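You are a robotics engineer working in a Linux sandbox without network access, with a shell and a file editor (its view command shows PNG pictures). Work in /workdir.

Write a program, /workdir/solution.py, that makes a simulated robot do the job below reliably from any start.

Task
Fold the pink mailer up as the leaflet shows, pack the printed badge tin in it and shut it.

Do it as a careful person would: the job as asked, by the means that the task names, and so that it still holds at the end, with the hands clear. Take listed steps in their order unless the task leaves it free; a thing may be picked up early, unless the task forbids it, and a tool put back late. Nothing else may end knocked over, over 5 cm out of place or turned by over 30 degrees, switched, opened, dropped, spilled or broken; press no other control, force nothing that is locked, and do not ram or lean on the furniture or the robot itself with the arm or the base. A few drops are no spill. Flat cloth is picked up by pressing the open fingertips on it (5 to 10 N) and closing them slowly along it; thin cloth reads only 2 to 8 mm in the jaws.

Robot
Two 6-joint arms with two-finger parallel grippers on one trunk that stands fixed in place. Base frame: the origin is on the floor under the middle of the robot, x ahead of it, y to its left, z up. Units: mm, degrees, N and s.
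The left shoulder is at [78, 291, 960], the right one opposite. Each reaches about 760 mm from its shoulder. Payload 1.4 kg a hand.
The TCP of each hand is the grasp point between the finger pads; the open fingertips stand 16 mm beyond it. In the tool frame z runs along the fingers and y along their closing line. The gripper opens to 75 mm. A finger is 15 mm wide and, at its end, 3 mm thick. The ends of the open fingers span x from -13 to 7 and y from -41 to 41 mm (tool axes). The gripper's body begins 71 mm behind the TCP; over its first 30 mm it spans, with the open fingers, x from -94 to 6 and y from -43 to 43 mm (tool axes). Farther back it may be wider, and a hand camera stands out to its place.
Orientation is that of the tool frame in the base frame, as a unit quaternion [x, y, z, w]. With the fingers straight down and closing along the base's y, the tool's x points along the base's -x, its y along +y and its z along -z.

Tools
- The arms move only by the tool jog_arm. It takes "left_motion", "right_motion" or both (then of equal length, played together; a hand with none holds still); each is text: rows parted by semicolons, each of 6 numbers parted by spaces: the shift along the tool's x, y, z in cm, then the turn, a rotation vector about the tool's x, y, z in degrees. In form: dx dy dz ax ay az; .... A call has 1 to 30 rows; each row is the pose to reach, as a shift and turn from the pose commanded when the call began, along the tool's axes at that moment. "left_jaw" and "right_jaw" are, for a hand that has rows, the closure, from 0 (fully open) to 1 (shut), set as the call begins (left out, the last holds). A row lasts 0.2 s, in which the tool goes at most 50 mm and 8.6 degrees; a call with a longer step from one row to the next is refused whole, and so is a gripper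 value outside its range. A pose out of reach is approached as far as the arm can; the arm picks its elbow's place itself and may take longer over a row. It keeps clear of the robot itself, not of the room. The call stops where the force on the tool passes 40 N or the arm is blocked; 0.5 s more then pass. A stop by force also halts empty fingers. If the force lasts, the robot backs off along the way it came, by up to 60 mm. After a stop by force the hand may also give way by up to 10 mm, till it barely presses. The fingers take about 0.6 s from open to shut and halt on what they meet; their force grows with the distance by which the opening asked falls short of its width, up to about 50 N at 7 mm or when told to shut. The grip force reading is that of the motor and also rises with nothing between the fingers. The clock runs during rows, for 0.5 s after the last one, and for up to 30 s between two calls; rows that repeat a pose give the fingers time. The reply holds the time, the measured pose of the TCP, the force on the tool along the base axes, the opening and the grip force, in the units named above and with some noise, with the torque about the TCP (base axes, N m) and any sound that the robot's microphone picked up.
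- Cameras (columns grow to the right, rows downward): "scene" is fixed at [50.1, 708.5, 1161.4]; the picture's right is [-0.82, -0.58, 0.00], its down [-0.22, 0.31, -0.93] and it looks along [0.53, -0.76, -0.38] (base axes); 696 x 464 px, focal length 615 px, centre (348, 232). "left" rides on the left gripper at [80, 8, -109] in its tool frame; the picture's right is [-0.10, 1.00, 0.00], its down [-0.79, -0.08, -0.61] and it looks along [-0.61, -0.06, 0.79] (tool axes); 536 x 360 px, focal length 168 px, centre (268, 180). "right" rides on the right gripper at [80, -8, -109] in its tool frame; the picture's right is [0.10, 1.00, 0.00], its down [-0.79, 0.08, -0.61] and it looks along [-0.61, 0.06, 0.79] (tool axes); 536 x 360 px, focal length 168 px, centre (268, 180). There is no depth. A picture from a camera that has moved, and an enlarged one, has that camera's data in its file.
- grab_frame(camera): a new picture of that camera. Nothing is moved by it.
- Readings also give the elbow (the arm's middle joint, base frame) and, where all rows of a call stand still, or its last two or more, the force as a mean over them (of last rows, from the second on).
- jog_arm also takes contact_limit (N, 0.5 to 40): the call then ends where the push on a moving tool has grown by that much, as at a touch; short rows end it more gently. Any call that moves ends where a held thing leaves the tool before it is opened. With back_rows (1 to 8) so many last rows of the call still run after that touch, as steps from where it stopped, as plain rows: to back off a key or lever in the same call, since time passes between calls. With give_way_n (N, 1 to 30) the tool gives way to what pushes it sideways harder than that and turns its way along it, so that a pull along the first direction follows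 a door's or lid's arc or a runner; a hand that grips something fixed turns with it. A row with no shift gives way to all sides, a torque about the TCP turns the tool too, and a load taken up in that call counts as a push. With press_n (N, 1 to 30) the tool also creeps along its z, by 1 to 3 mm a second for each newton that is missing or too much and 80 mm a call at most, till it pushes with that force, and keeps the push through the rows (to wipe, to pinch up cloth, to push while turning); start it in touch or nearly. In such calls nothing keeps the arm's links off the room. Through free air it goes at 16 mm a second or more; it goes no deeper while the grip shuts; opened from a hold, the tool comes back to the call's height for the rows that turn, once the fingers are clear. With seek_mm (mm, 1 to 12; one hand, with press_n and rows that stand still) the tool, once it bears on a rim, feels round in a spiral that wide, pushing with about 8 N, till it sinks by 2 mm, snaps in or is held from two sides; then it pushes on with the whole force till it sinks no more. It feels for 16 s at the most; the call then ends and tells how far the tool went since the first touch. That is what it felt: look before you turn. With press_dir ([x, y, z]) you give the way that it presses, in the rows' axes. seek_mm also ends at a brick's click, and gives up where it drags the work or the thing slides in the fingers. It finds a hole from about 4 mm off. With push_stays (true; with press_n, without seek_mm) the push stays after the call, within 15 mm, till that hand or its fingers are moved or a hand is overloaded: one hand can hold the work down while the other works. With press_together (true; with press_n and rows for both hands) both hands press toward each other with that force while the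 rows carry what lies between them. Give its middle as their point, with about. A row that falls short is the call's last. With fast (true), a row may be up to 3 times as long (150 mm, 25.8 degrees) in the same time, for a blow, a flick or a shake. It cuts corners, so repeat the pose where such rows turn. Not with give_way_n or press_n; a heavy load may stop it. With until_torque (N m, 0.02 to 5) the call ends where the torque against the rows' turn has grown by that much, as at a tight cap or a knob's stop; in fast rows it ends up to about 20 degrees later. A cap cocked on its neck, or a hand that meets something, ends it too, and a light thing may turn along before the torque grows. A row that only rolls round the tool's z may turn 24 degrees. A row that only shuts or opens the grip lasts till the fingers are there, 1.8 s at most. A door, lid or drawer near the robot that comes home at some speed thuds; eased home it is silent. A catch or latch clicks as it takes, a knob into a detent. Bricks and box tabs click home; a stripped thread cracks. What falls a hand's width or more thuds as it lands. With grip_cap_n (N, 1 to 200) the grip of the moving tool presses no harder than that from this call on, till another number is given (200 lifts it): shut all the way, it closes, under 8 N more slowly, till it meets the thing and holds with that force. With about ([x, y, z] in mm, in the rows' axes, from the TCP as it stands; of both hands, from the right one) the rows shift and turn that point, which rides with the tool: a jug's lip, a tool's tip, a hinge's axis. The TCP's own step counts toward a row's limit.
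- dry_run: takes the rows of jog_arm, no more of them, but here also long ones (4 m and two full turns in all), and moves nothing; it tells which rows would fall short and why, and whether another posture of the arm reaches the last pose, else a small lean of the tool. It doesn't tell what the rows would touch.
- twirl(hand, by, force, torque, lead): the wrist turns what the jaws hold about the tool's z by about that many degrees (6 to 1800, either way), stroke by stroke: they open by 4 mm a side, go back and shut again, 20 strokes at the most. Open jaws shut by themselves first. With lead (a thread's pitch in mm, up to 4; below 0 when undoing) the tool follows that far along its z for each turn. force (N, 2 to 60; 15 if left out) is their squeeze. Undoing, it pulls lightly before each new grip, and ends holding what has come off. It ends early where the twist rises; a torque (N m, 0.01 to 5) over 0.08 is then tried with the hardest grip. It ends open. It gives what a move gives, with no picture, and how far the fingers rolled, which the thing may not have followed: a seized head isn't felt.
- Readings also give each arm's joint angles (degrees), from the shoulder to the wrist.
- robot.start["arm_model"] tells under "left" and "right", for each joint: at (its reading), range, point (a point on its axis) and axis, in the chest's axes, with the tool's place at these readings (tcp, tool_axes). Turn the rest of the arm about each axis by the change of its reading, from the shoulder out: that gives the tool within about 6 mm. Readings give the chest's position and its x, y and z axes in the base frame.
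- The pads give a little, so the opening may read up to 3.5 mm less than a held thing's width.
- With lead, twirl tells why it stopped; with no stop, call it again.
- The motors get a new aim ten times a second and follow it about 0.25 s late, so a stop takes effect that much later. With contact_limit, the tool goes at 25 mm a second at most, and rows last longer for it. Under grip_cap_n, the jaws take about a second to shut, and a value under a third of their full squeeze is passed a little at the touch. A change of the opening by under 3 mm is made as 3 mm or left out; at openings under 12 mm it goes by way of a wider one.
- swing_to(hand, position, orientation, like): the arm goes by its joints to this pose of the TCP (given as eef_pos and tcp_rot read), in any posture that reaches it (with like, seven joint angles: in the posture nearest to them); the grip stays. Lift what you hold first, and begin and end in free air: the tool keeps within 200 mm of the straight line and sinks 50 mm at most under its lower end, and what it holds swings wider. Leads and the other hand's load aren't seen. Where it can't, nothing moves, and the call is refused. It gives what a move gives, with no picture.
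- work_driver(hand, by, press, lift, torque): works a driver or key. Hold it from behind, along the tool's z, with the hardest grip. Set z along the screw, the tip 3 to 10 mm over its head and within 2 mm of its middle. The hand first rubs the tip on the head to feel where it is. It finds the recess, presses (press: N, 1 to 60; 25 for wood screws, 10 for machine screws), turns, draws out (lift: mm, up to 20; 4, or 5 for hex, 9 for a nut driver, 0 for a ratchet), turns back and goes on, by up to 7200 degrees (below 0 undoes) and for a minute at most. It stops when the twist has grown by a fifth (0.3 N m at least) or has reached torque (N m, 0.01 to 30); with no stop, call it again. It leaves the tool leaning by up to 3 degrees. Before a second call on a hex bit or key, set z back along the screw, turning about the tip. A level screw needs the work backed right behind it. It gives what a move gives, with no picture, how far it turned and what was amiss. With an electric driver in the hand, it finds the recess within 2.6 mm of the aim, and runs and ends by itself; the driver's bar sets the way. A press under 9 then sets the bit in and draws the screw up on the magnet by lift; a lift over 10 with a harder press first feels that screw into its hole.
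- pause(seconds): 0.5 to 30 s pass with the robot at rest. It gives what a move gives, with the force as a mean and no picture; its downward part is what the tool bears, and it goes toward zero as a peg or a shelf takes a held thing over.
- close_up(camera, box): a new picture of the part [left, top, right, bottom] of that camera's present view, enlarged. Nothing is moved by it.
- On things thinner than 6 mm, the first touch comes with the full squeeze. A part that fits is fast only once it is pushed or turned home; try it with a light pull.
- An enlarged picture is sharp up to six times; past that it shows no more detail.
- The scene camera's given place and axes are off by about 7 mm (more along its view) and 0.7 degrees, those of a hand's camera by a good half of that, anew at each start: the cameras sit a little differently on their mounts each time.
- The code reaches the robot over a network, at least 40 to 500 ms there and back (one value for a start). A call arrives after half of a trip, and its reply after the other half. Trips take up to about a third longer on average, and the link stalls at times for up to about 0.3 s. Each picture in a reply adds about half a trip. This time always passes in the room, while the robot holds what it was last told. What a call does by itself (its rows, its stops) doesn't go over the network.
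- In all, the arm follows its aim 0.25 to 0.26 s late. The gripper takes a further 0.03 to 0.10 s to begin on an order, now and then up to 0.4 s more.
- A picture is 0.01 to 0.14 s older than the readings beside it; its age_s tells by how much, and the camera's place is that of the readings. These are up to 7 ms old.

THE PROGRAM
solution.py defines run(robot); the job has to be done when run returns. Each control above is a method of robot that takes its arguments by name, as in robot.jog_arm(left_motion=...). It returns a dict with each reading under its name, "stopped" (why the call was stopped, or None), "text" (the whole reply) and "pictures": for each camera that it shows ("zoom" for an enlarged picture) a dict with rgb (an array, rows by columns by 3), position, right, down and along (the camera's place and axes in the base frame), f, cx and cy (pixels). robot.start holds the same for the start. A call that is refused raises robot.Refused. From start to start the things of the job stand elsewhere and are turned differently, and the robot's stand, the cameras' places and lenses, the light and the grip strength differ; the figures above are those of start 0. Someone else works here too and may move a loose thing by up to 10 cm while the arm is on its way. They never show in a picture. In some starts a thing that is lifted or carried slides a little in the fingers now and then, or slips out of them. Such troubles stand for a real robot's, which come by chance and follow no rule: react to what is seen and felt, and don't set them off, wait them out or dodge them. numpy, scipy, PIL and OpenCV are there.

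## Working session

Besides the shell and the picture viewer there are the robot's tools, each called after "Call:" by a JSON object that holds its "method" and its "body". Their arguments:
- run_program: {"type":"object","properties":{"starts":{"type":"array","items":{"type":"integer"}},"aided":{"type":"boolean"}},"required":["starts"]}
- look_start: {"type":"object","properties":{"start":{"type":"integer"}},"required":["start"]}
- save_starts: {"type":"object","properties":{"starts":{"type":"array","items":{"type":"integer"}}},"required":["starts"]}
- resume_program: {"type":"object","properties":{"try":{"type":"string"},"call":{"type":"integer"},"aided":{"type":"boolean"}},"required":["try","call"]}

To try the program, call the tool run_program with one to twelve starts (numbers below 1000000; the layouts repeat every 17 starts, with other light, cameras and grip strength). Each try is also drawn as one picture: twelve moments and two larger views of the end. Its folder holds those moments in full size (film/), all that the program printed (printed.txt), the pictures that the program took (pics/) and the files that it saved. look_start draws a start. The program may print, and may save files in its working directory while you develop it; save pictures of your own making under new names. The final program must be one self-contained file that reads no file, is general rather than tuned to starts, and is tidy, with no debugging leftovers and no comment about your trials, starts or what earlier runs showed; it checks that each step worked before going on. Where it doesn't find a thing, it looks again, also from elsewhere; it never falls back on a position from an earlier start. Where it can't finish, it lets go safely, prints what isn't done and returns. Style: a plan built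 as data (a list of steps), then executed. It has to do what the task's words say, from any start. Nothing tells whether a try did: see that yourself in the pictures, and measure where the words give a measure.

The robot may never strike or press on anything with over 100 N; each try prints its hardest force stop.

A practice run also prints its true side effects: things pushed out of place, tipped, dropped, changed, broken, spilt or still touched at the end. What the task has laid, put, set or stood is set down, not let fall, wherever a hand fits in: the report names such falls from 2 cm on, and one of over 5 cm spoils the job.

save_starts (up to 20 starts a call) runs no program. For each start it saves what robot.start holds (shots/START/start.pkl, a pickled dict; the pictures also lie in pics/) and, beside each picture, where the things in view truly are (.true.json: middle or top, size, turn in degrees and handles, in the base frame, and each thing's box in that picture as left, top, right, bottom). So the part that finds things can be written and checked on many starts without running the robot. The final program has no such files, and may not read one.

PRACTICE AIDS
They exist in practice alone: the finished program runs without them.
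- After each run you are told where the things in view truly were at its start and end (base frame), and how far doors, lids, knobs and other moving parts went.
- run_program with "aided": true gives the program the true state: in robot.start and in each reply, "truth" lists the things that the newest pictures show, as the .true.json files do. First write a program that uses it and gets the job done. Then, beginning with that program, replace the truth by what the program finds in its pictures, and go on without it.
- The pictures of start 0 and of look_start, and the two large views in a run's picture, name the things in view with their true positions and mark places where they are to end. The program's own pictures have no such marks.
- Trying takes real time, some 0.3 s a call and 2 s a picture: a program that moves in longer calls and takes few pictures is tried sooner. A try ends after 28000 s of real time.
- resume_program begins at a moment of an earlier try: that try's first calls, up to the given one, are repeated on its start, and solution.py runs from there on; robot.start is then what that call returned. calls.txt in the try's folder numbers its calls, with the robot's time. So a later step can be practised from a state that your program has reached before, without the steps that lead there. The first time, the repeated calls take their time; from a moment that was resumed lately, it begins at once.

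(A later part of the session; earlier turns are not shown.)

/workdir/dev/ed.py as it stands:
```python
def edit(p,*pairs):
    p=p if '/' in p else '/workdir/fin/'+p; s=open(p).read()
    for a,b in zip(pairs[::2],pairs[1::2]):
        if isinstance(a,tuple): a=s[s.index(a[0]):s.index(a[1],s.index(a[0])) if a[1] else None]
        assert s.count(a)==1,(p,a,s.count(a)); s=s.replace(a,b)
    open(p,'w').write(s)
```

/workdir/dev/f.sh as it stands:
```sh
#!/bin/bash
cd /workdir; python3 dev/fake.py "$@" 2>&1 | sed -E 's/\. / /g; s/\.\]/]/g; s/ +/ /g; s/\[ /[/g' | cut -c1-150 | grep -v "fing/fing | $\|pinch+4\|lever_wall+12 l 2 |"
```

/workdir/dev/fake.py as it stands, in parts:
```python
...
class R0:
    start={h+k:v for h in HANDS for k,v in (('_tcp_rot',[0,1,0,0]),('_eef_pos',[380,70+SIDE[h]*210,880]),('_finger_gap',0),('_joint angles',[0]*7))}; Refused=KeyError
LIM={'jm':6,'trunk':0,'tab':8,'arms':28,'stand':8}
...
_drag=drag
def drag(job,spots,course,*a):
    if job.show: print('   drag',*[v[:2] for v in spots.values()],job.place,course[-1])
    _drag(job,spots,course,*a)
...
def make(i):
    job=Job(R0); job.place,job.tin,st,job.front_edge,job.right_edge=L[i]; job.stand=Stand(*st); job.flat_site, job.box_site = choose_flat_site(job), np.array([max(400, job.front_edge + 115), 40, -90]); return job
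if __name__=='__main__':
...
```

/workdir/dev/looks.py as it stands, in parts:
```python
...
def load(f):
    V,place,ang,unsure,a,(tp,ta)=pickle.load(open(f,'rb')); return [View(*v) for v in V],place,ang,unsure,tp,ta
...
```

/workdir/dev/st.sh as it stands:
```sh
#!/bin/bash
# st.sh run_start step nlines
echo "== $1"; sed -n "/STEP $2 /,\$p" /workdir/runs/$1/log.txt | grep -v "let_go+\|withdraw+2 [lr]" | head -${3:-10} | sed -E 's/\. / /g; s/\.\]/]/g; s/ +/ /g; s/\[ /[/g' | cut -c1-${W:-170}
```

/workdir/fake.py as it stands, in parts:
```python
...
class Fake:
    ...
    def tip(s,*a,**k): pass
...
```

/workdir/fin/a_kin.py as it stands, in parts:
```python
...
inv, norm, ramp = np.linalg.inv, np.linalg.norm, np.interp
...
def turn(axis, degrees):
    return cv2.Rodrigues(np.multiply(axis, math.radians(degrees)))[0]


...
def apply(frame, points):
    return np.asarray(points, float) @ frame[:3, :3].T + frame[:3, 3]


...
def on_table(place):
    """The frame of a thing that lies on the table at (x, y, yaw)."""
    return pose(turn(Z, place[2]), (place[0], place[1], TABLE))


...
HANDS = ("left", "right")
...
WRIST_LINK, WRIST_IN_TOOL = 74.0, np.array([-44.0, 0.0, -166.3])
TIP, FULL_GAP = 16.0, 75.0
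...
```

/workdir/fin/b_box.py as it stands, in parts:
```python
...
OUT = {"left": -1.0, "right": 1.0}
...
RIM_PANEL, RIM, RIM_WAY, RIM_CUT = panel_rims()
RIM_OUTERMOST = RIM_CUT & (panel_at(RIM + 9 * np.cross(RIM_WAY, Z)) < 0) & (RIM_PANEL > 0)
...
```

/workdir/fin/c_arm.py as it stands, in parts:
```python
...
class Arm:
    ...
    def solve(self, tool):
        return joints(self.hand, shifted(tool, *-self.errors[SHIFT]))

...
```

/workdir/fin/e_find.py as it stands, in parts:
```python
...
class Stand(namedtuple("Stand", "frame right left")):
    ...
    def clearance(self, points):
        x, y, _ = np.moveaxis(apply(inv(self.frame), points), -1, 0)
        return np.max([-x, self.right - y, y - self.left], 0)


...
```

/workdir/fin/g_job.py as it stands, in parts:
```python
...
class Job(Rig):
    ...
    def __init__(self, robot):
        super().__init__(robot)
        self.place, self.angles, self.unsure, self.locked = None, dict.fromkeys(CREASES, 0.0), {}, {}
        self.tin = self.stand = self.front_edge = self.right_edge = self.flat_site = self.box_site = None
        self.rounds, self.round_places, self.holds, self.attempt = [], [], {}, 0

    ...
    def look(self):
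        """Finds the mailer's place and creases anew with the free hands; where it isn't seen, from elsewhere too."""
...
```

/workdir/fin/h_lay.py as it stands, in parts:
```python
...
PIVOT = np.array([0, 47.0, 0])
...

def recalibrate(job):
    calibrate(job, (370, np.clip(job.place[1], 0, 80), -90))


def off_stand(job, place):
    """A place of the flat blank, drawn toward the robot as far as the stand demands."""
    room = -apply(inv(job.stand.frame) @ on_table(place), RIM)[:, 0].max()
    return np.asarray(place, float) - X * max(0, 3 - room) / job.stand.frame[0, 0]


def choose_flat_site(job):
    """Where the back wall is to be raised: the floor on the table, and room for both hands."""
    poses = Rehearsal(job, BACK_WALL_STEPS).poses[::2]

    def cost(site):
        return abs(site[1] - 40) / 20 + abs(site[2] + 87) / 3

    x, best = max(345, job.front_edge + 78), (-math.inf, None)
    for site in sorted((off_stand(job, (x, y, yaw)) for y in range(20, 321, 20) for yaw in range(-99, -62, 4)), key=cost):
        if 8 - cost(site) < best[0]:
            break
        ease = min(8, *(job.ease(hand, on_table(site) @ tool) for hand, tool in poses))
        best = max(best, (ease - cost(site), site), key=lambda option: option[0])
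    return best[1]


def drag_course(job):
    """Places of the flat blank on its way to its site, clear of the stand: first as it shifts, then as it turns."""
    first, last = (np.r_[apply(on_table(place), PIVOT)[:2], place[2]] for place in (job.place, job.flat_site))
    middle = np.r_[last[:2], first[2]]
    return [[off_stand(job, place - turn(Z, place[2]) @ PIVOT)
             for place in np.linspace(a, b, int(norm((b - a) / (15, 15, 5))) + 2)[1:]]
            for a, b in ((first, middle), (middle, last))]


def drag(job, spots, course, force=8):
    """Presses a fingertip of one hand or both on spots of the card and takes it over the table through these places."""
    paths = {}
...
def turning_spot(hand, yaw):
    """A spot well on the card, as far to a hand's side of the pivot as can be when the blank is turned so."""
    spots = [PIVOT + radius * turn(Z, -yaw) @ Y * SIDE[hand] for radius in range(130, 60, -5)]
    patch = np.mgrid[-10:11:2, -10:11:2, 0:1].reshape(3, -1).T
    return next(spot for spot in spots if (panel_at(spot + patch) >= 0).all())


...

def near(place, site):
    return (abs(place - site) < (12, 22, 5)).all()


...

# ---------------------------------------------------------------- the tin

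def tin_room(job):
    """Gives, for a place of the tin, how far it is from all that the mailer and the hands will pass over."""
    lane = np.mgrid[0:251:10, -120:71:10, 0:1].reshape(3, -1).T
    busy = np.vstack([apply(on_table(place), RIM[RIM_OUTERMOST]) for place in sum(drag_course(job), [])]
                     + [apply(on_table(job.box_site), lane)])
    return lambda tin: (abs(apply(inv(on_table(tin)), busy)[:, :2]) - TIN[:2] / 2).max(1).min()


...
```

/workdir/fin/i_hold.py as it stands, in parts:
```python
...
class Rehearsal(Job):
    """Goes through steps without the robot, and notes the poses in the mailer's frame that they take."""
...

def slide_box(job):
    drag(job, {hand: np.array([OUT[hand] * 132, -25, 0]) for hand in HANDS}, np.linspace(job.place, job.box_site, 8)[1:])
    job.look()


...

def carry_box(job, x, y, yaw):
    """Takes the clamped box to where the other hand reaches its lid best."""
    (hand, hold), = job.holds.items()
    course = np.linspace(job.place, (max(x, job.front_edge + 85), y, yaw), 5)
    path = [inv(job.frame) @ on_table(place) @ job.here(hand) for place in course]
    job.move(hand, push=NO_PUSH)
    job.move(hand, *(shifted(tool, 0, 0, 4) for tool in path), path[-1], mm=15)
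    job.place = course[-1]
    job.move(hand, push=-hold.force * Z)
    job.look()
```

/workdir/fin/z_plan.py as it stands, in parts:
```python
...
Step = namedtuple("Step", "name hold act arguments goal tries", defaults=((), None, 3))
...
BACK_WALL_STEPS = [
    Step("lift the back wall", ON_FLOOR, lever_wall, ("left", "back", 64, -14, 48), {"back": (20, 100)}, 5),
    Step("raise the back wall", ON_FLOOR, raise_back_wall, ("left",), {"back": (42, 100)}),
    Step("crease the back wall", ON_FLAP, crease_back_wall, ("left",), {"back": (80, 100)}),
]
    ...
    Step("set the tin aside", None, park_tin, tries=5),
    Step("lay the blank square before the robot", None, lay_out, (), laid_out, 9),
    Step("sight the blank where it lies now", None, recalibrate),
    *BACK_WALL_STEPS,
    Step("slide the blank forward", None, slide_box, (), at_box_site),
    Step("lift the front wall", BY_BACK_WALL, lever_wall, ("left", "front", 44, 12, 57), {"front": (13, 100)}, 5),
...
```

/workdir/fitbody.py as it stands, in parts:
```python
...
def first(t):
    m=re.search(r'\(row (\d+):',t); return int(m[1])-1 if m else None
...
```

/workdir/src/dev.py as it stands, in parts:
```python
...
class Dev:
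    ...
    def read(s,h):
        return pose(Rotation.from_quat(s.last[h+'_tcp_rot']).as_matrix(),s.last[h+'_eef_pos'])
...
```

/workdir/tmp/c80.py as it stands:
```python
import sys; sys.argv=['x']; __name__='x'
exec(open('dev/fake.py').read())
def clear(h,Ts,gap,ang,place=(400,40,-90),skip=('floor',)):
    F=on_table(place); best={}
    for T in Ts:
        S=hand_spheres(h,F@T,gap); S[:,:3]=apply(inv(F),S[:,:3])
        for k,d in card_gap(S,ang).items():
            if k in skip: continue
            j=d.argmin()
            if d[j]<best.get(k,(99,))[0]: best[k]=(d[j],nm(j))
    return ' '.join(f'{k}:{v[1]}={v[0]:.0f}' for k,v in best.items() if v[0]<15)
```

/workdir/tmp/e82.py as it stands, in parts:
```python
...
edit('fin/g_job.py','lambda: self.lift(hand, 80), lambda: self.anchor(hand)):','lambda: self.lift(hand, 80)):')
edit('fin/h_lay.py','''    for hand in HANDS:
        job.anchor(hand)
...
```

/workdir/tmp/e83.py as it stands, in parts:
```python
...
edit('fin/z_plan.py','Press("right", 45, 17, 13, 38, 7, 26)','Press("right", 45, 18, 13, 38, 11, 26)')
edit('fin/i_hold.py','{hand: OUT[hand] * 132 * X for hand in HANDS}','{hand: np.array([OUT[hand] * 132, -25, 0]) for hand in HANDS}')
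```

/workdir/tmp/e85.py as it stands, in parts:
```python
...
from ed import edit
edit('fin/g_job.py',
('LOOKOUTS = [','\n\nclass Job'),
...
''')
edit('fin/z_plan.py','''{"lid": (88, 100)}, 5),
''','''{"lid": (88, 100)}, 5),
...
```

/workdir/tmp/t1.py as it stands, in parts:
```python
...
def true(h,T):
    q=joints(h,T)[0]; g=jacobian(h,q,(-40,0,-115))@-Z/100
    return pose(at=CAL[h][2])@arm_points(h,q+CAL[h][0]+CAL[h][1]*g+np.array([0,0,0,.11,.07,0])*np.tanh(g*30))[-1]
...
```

View /workdir/runs/059_start4/film.png

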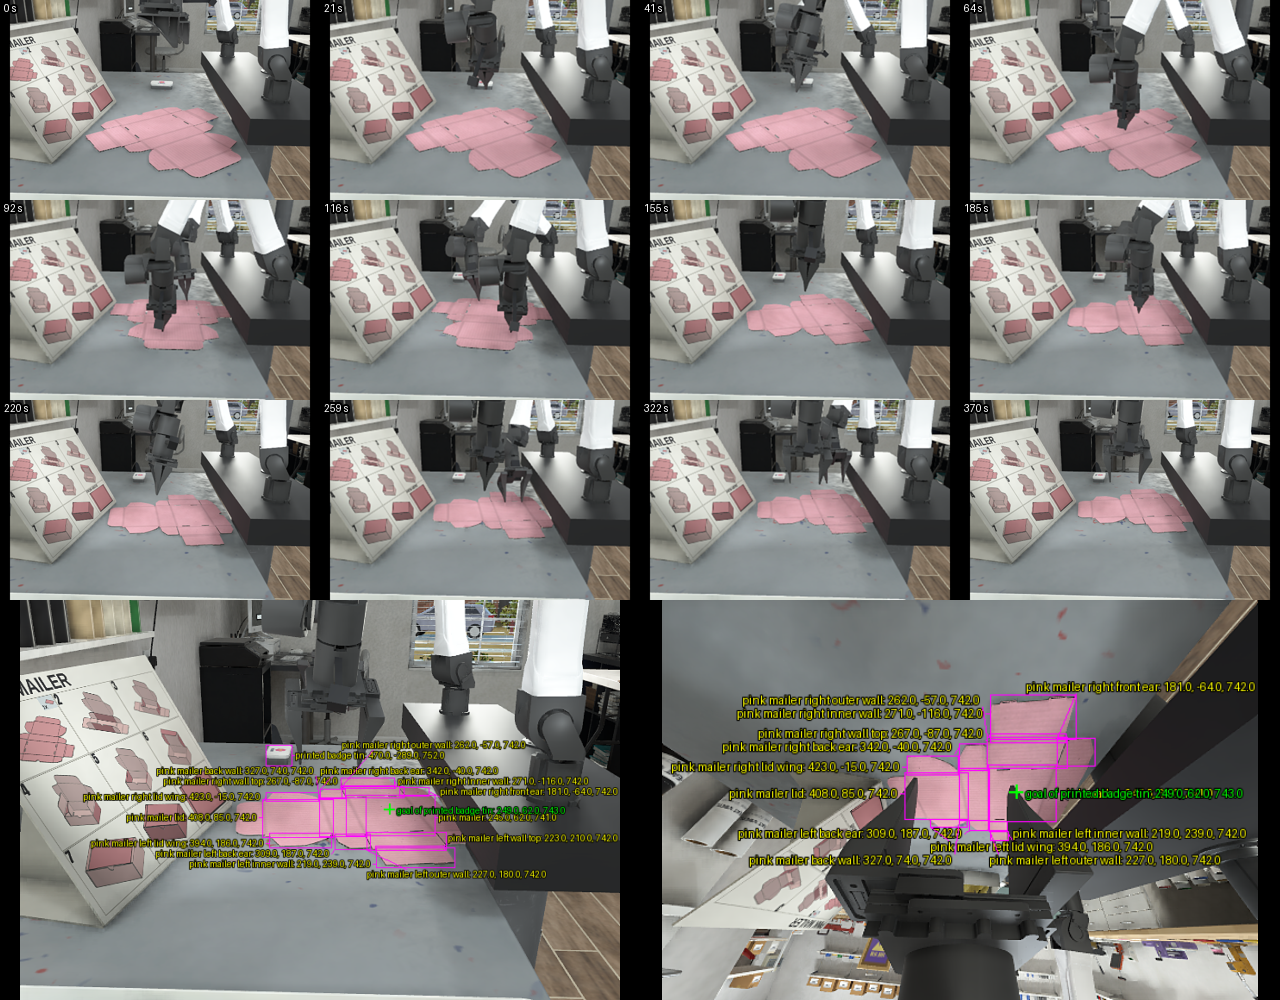

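```bash
cd /workdir && sed -i 's/Refused=KeyError/Refused=KeyError; pause=staticmethod(lambda **k:None)/' dev/fake.py; cat > tmp/e86.py <<'EOF'
import sys; sys.path.insert(0,'dev')
from ed import edit
edit('fin/h_lay.py',
('''    x, best = max(345''','''        if 8 - cost(site)'''),
'''    def site_at(y, yaw):
        site = np.array([max(345, job.front_edge + 78), y, yaw])
        return site if job.stand.clearance(apply(on_table(site), RIM)).min() > 25 else off_stand(job, site)

    best = (-math.inf, None)
    for site in sorted((site_at(y, yaw) for y in range(-160, 321, 20) for yaw in range(-103, -62, 4)), key=cost):
''',
('''    first, last = (np.r_[apply''','''def drag(job'''),
'''    first, last = (np.r_[apply(on_table(place), PIVOT)[:2], place[2]] for place in (job.place, job.flat_site))
    middle = np.r_[last[:2], first[2]]
    shift, swing = ([off_stand(job, place - turn(Z, place[2]) @ PIVOT)
                     for place in np.linspace(a, b, int(norm((b - a) / (15, 15, 5))) + 2)[1:]]
                    for a, b in ((first, middle), (middle, last)))
    return [shift, swing + [job.flat_site] * int(norm(swing[-1] - job.flat_site) > 2)]


''')
EOF
python3 tmp/e86.py; dev/f.sh 4 1 34 show | tr '\n' ';' | sed -E 's/; [0-9]+ [a-z ]+;/;/g; s/; [0-9]+ [a-z ]+;/;/g'; echo; dev/f.sh all 33 34 | tr '\n' ';'; sed -n '/^def find_stand/,/^def find_table_edge/p' fin/e_find.py; python3 - <<'EOF'
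import json,glob,pickle,numpy as np
L=pickle.load(open('/workdir/dev/layouts.pkl','rb'))
for i in L:
    t=[x for f in glob.glob(f'/workdir/shots/{i}/pics/*.true.json') for x in (lambda d:d if isinstance(d,list) else d.get('things',[]))(json.load(open(f))) if 'leaflet' in x['name']]
    if t: print(i,L[i][2][1:],t[0]['centre'],t[0].get('size'),t[0]['yaw'])
EOF
```

```text
== 4 [260 160 -87] [357 -169 -4]; tin [465 -290 -90]; drag [0 35] [366 228 35] [334 124 35]; drag [7 177] [-7 -83] [334 124 35] [285 121 -29]; drag [-80 98] [110 -22] [285 121 -29] [260 160 -87]; take+1 r 30 trunk=-7hub | ; take+2 r 8 trunk=-7hub | ; lever_wall+10 l 23 jm=3q3 | ; lever_wall+14 l 20 trunk=-15cam | ; lever_wall+15 l 7 trunk=-15cam | ; push_back_wall+16 l 26 jm=5q3 | ; withdraw+2 l 22 jm=4q3 | ; leave+1 r 10 trunk=-7hub | ; take+1 r 17 trunk=-6hub | ; push_back_wall+16 l 26 jm=-9q3 | ; push_back_wall+17 l 13 jm=-2q3 | ; push_back_wall+18 l 46 trunk=-6cam | ; push_back_wall+19 l 74 trunk=-6cam | ; push_back_wall+20 l 17 trunk=-1cam | ; push_back_wall+21 l 12 jm=-3q3 | ; withdraw+2 l 18 jm=-9q3 | ; drag [-132 -25] [132 -25] [260 160 -87] [400 40 -90]; flatten_ear+13 l 17 trunk=-10hub | ; flatten_ear+14 l 5 trunk=-8hub | ; flatten_ear+20 l 6 trunk=-2hub | ; 14 fold the right front ear in; 18 lift the right side flap; carry_tin+6 r 9 | floor:tip=4@7-8; tin [402 40 -90]; 25 bring the right wing within reach; 29 crease the tuck flap; 33 press the lid home;
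== 0 [367 40 -87] [502 -181 51];== 1 [328 40 -87] [356 -15 -26];== 2 [329 40 -87] [322 -163 -21];== 3 [366 40 -87] [504 -158 76];== 4 [260 160 -87] [357 -169 -4];== 5 [326 40 -87] [411 -37 -76];== 6 [368 40 -87] [486 -181 -65];== 7 [345 40 -87] [435 -211 -63];== 8 [345 40 -87] [408 -211 65];== 9 [365 40 -87] [509 -40 -32];== 11 [367 40 -87] [526 -116 -58];== 12 [345 40 -87] [446 -114 -42];def find_stand(views, place):
    """The leaflet's stand: the sloping plane on which all views agree about its pink drawings."""
    drawings = []
    for view in views:
        camera = inv(on_table(place)) @ view.camera
        rays = view.rays(np.mgrid[:view.size[0], :view.size[1]].T) @ camera[:3, :3].T
        blank = panel_at(camera[:3, 3] + rays * camera[2, 3] / np.maximum(-rays[..., 2:], 0.01)) >= 0
        blank = cv2.dilate(blank.astype(np.uint8), np.ones((9, 9))) > 0
        drawings.append((view.pink > 0.12) & (view.pink < 0.5) & ~blank)
    sheet = np.mgrid[0:1, -300:700:8, 15:200:8].reshape(3, -1).T

    def accord(plane):
        pink, other = 0, 0
        for view, drawing in zip(views, drawings):
            row, column, shown = view.cells(apply(inv(view.camera) @ stand_frame(*plane), sheet))
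            pink, other = pink + (shown & drawing[row, column]), other + (shown & ~drawing[row, column])
        return pink * (pink - 1 - 0.3 * other)

    def discord(plane):
        return -accord(plane).sum()

    best = min(itertools.product(range(440, 940, 20), range(-28, 29, 7), [32]), key=discord)
    simplex = best + np.vstack([np.zeros(3), np.diag([10, 4, 4])])
    fit = minimize(discord, best, method="Nelder-Mead", options={"initial_simplex": simplex, "maxfev": 120})
    if fit.fun > -300:
        raise Setback("the leaflet's stand is not to be seen")
    drawn = sheet[accord(fit.x) > 0.3 * accord(fit.x).max(), 1]
    return Stand(stand_frame(*fit.x), drawn.min() - 50, drawn.max() + 50)


def find_table_edge(views, axis, start, span):
```

```bash
cd /workdir && cat > tmp/c83.py <<'EOF'
exec(open('tmp/c80.py').read())
print({i:(int(L[i][2][1]),int(L[i][2][2])) for i in L})
job=make(4); poses=Rehearsal(job,BACK_WALL_STEPS).poses
for site in [(345,y,yaw) for y in (-80,-100,-120,-160) for yaw in (-103,-95,-87)]:
    r=[]
    for k,(h,T) in enumerate(poses):
        T=on_table(site)@T; hub,camera,heel,tip=P=apply(T,[WRIST_IN_TOOL,(88,0,-120),(-85,0,-80),(0,0,TIP)])
        r.append((job.arms[h].solve(T)[1],min(hub[0]-ramp(abs(hub[1]),(120,200),(245,195)),camera[0]-180,tip[0]-190)/2,job.stand.clearance(P).min()/2-20))
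    r=np.array(r); print(site,round(job.stand.clearance(apply(on_table(site),RIM)).min()),r.min(0),r.argmin(0))
EOF
python3 tmp/c83.py; grep -l leaflet shots/*/pics/*.true.json | head -3; python3 - <<'EOF'
import json,glob
for f in glob.glob('/workdir/shots/4/**/*.true.json',recursive=True)+glob.glob('/workdir/shots/1/**/*.true.json',recursive=True):
    s=open(f).read(); i=s.find('leaflet'); print(f[9:],s[i:i+220].replace('\n','').replace(' ','') if i>0 else '')
EOF
```

```text
{0: (-126, 334), 1: (-54, 406), 2: (-174, 286), 3: (-190, 278), 4: (10, 470), 5: (34, 502), 6: (-238, 230), 7: (-182, 278), 8: (-62, 406), 9: (2, 470), 11: (146, 622), 12: (42, 494)}
(345, -80, -103) -1 [-13.  46. -48.] [ 25 106  60]
(345, -80, -95) -26 [  9.  48. -38.] [ 25 152  61]
(345, -80, -87) -25 [ 20.  37. -25.] [106  47  61]
(345, -100, -103) 19 [-16.  46. -50.] [ 25 106  60]
(345, -100, -95) -7 [  8.  47. -40.] [25 47 61]
(345, -100, -87) -20 [ 15.  31. -27.] [106  47  61]
(345, -120, -103) 33 [-18.  46. -52.] [ 25 106  60]
(345, -120, -95) 13 [  6.  46. -42.] [25 47 61]
(345, -120, -87) -11 [ 11.  31. -28.] [106  47  61]
(345, -160, -103) 58 [-24.  46. -48.] [ 25 106  58]
(345, -160, -95) 49 [ -4.  46. -40.] [23 47 60]
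(345, -160, -87) 28 [  3.  31. -32.] [106  47  61]
shots/4/pics/000_scene.true.json 
shots/4/pics/000_right.true.json 
shots/4/pics/000_left.true.json 
shots/1/pics/000_scene.true.json 
shots/1/pics/000_right.true.json 
shots/1/pics/000_left.true.json 
```

```bash
cd /workdir && cat > tmp/e87.py <<'EOF'
import sys; sys.path.insert(0,'dev')
from ed import edit
edit('fin/h_lay.py',
('''    poses = Rehearsal''','''        if 8 - cost(site)'''),
'''    poses, x = Rehearsal(job, BACK_WALL_STEPS).poses[::2], max(345, job.front_edge + 78)

    def cost(site):
        return abs(site - (x, 40, -87)) @ (1 / 20, 1 / 20, 1 / 3)

    sites = [site if job.stand.clearance(apply(on_table(site), RIM)).min() > 20 else off_stand(job, site)
             for site in np.mgrid[x - 60:x + 1:20, -160:321:20, -99:-62:4].reshape(3, -1).T]
    best = (-math.inf, None)
    for site in sorted(sites, key=cost):
''')
EOF
python3 tmp/e87.py; time dev/f.sh 4 1 12 | tr '\n' ';';  echo; dev/f.sh all 1 1 | grep == | tr '\n' ';'
```

```text
== 4 [285 -120 -87] [357 -169 -4]; tin [525 -320 -90]; drag [0 35] [366 228 35] [295 -156 35]; drag [7 177] [-7 -83] [295 -156 35] [261 -159 -29]; drag+8 l 25 trunk=-23hub | ; drag+9 l 6 trunk=-23hub | ; drag+10 l 27 trunk=-23hub | ; drag [-80 98] [110 -22] [261 -159 -29] [285 -120 -87]; drag+10 r 35 trunk=-7tip | ; lever_wall+14 l 20 trunk=-8hub | ; lever_wall+15 l 7 trunk=-8hub | ; withdraw+2 r 17 jm=4q5 | ; drag [-132 -25] [132 -25] [285 -120 -87] [400 40 -90]; flatten_ear+13 l 17 trunk=-10hub | ; flatten_ear+14 l 5 trunk=-8hub | ; flatten_ear+20 l 6 trunk=-2hub | ;
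== 0 [367 40 -87] [502 -181 51];== 1 [328 40 -87] [356 -15 -26];== 2 [329 40 -87] [322 -163 -21];== 3 [366 40 -87] [504 -158 76];== 4 [285 -120 -87] [357 -169 -4];== 5 [326 40 -87] [411 -37 -76];== 6 [368 40 -87] [486 -181 -65];== 7 [345 40 -87] [435 -211 -63];== 8 [345 40 -87] [408 -211 65];== 9 [365 40 -87] [509 -40 -32];== 11 [367 40 -87] [526 -116 -58];== 12 [345 40 -87] [446 -114 -42];
real	0m12.665s
user	0m12.761s
sys	0m0.056s
```

```bash
cd /workdir && cat > tmp/e88.py <<'EOF'
import sys; sys.path.insert(0,'dev')
from ed import edit
edit('fin/h_lay.py',
('''    job.flat_site, job.box_site = ''','''

def recalibrate'''),'''    choose_sites(job)
''',
('def drag_course(job):','def drag(job'),
'''def choose_sites(job):
    """Where the blank is to be turned square, where its back wall is to be raised, and where the box is to be built."""
    job.flat_site = x, y, yaw = choose_flat_site(job)
    job.turning_site = off_stand(job, (x, max(y, 40), yaw))
    job.box_site = np.array([max(400, job.front_edge + 115), 40, -90])


def drag_course(job):
    """Places of the flat blank on its way to lying square, clear of the stand: first as it shifts, then as it turns."""
    first, last = (np.r_[apply(on_table(place), PIVOT)[:2], place[2]] for place in (job.place, job.turning_site))
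    middle = np.r_[last[:2], first[2]]
    return [[off_stand(job, place - turn(Z, place[2]) @ PIVOT)
             for place in np.linspace(a, b, int(norm((b - a) / (15, 15, 5))) + 2)[1:]]
            for a, b in ((first, middle), (middle, last))]


''',
('def near(place, site):','# ---------------------------------------------------------------- the tin'),
'''def slide_past_stand(job):
    way_round = [off_stand(job, job.flat_site)] * int(job.place[1] - job.flat_site[1] > 40)
    drag(job, {hand: turning_spot(hand, -90) for hand in HANDS}, way_round + [job.flat_site])
    job.look()


def slide_forward(job):
    drag(job, {hand: (OUT[hand] * 132, -25, 0) for hand in HANDS}, np.linspace(job.place, job.box_site, 8)[1:])
    job.look()


def lies_at(site):
    return lambda job: (abs(job.place - getattr(job, site)) < (12, 22, 5)).all()


''',
'''    busy = np.vstack([apply(on_table(place), RIM[RIM_OUTERMOST]) for place in sum(drag_course(job), [])]
''','''    places = sum(drag_course(job), [off_stand(job, job.flat_site), job.flat_site])
    busy = np.vstack([apply(on_table(place), RIM[RIM_OUTERMOST]) for place in places]
''')
edit('fin/i_hold.py',('def slide_box(job):','def carry_box'),'')
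edit('fin/g_job.py','''        self.tin = self.stand = self.front_edge = self.right_edge = self.flat_site = self.box_site = None
''','''        self.tin = self.stand = self.front_edge = self.right_edge = None
        self.turning_site = self.flat_site = self.box_site = None
''')
edit('fin/z_plan.py','''lay_out, (), laid_out, 9),
''','''lay_out, (), lies_at("turning_site"), 9),
    Step("give the blank room beside the leaflet", None, slide_past_stand, (), lies_at("flat_site")),
''','slide_box, (), at_box_site','slide_forward, (), lies_at("box_site")')
edit('dev/fake.py','job.flat_site, job.box_site = choose_flat_site(job), np.array([max(400, job.front_edge + 115), 40, -90])','choose_sites(job)')
EOF
python3 tmp/e88.py; dev/f.sh 4 1 9 | tr '\n' ';'; echo; W=170 dev/st.sh 059_start2 2 8; python3 dev/mk.py trace=7,20,21,33 snap=22 && python3 dev/mock.py 2 | tail -5
```

```text
== 4 [285 -120 -87] [357 -169 -4]; tin [465 -320 -90]; drag [0 35] [366 228 35] [310 4 35]; drag [7 177] [-7 -83] [310 4 35] [261 1 -29]; drag [-80 98] [110 -22] [261 1 -29] [236 40 -87]; drag [-130 47] [130 47] [236 40 -87] [285 -120 -87]; lever_wall+14 l 20 trunk=-8hub | ; lever_wall+15 l 7 trunk=-8hub | ; withdraw+2 r 17 jm=4q5 | ; drag (-132.0, -25) (132.0, -25) [285 -120 -87] [400 40 -90];
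== 059_start2
[35] STEP 2 lay the blank square before the robot t=58
[45] look[(0.91)] [370 9 17] err [-4 -1 0] 
[55] look[(0.92)] [368 -5 -17] err [-5 -1 0] 
[65] look[(0.93)] [349 2 -41] err [-5 -1 -0] 
[68] SETBACK drag+10 stopped in row 16 (left hand): the force on the tool passed its limit at 40 N (the readings are from after the stop); the commanded pose is now the m
[84] look[(0.94)] [324 14 -59] err [-5 -1 -0] 
[94] look[(0.93)] [325 31 -79] err [-5 0 0] 
[104] look[(0.94)] [327 34 -83] err [-5 0 0] 
mock ok t=1257 calls=625
```

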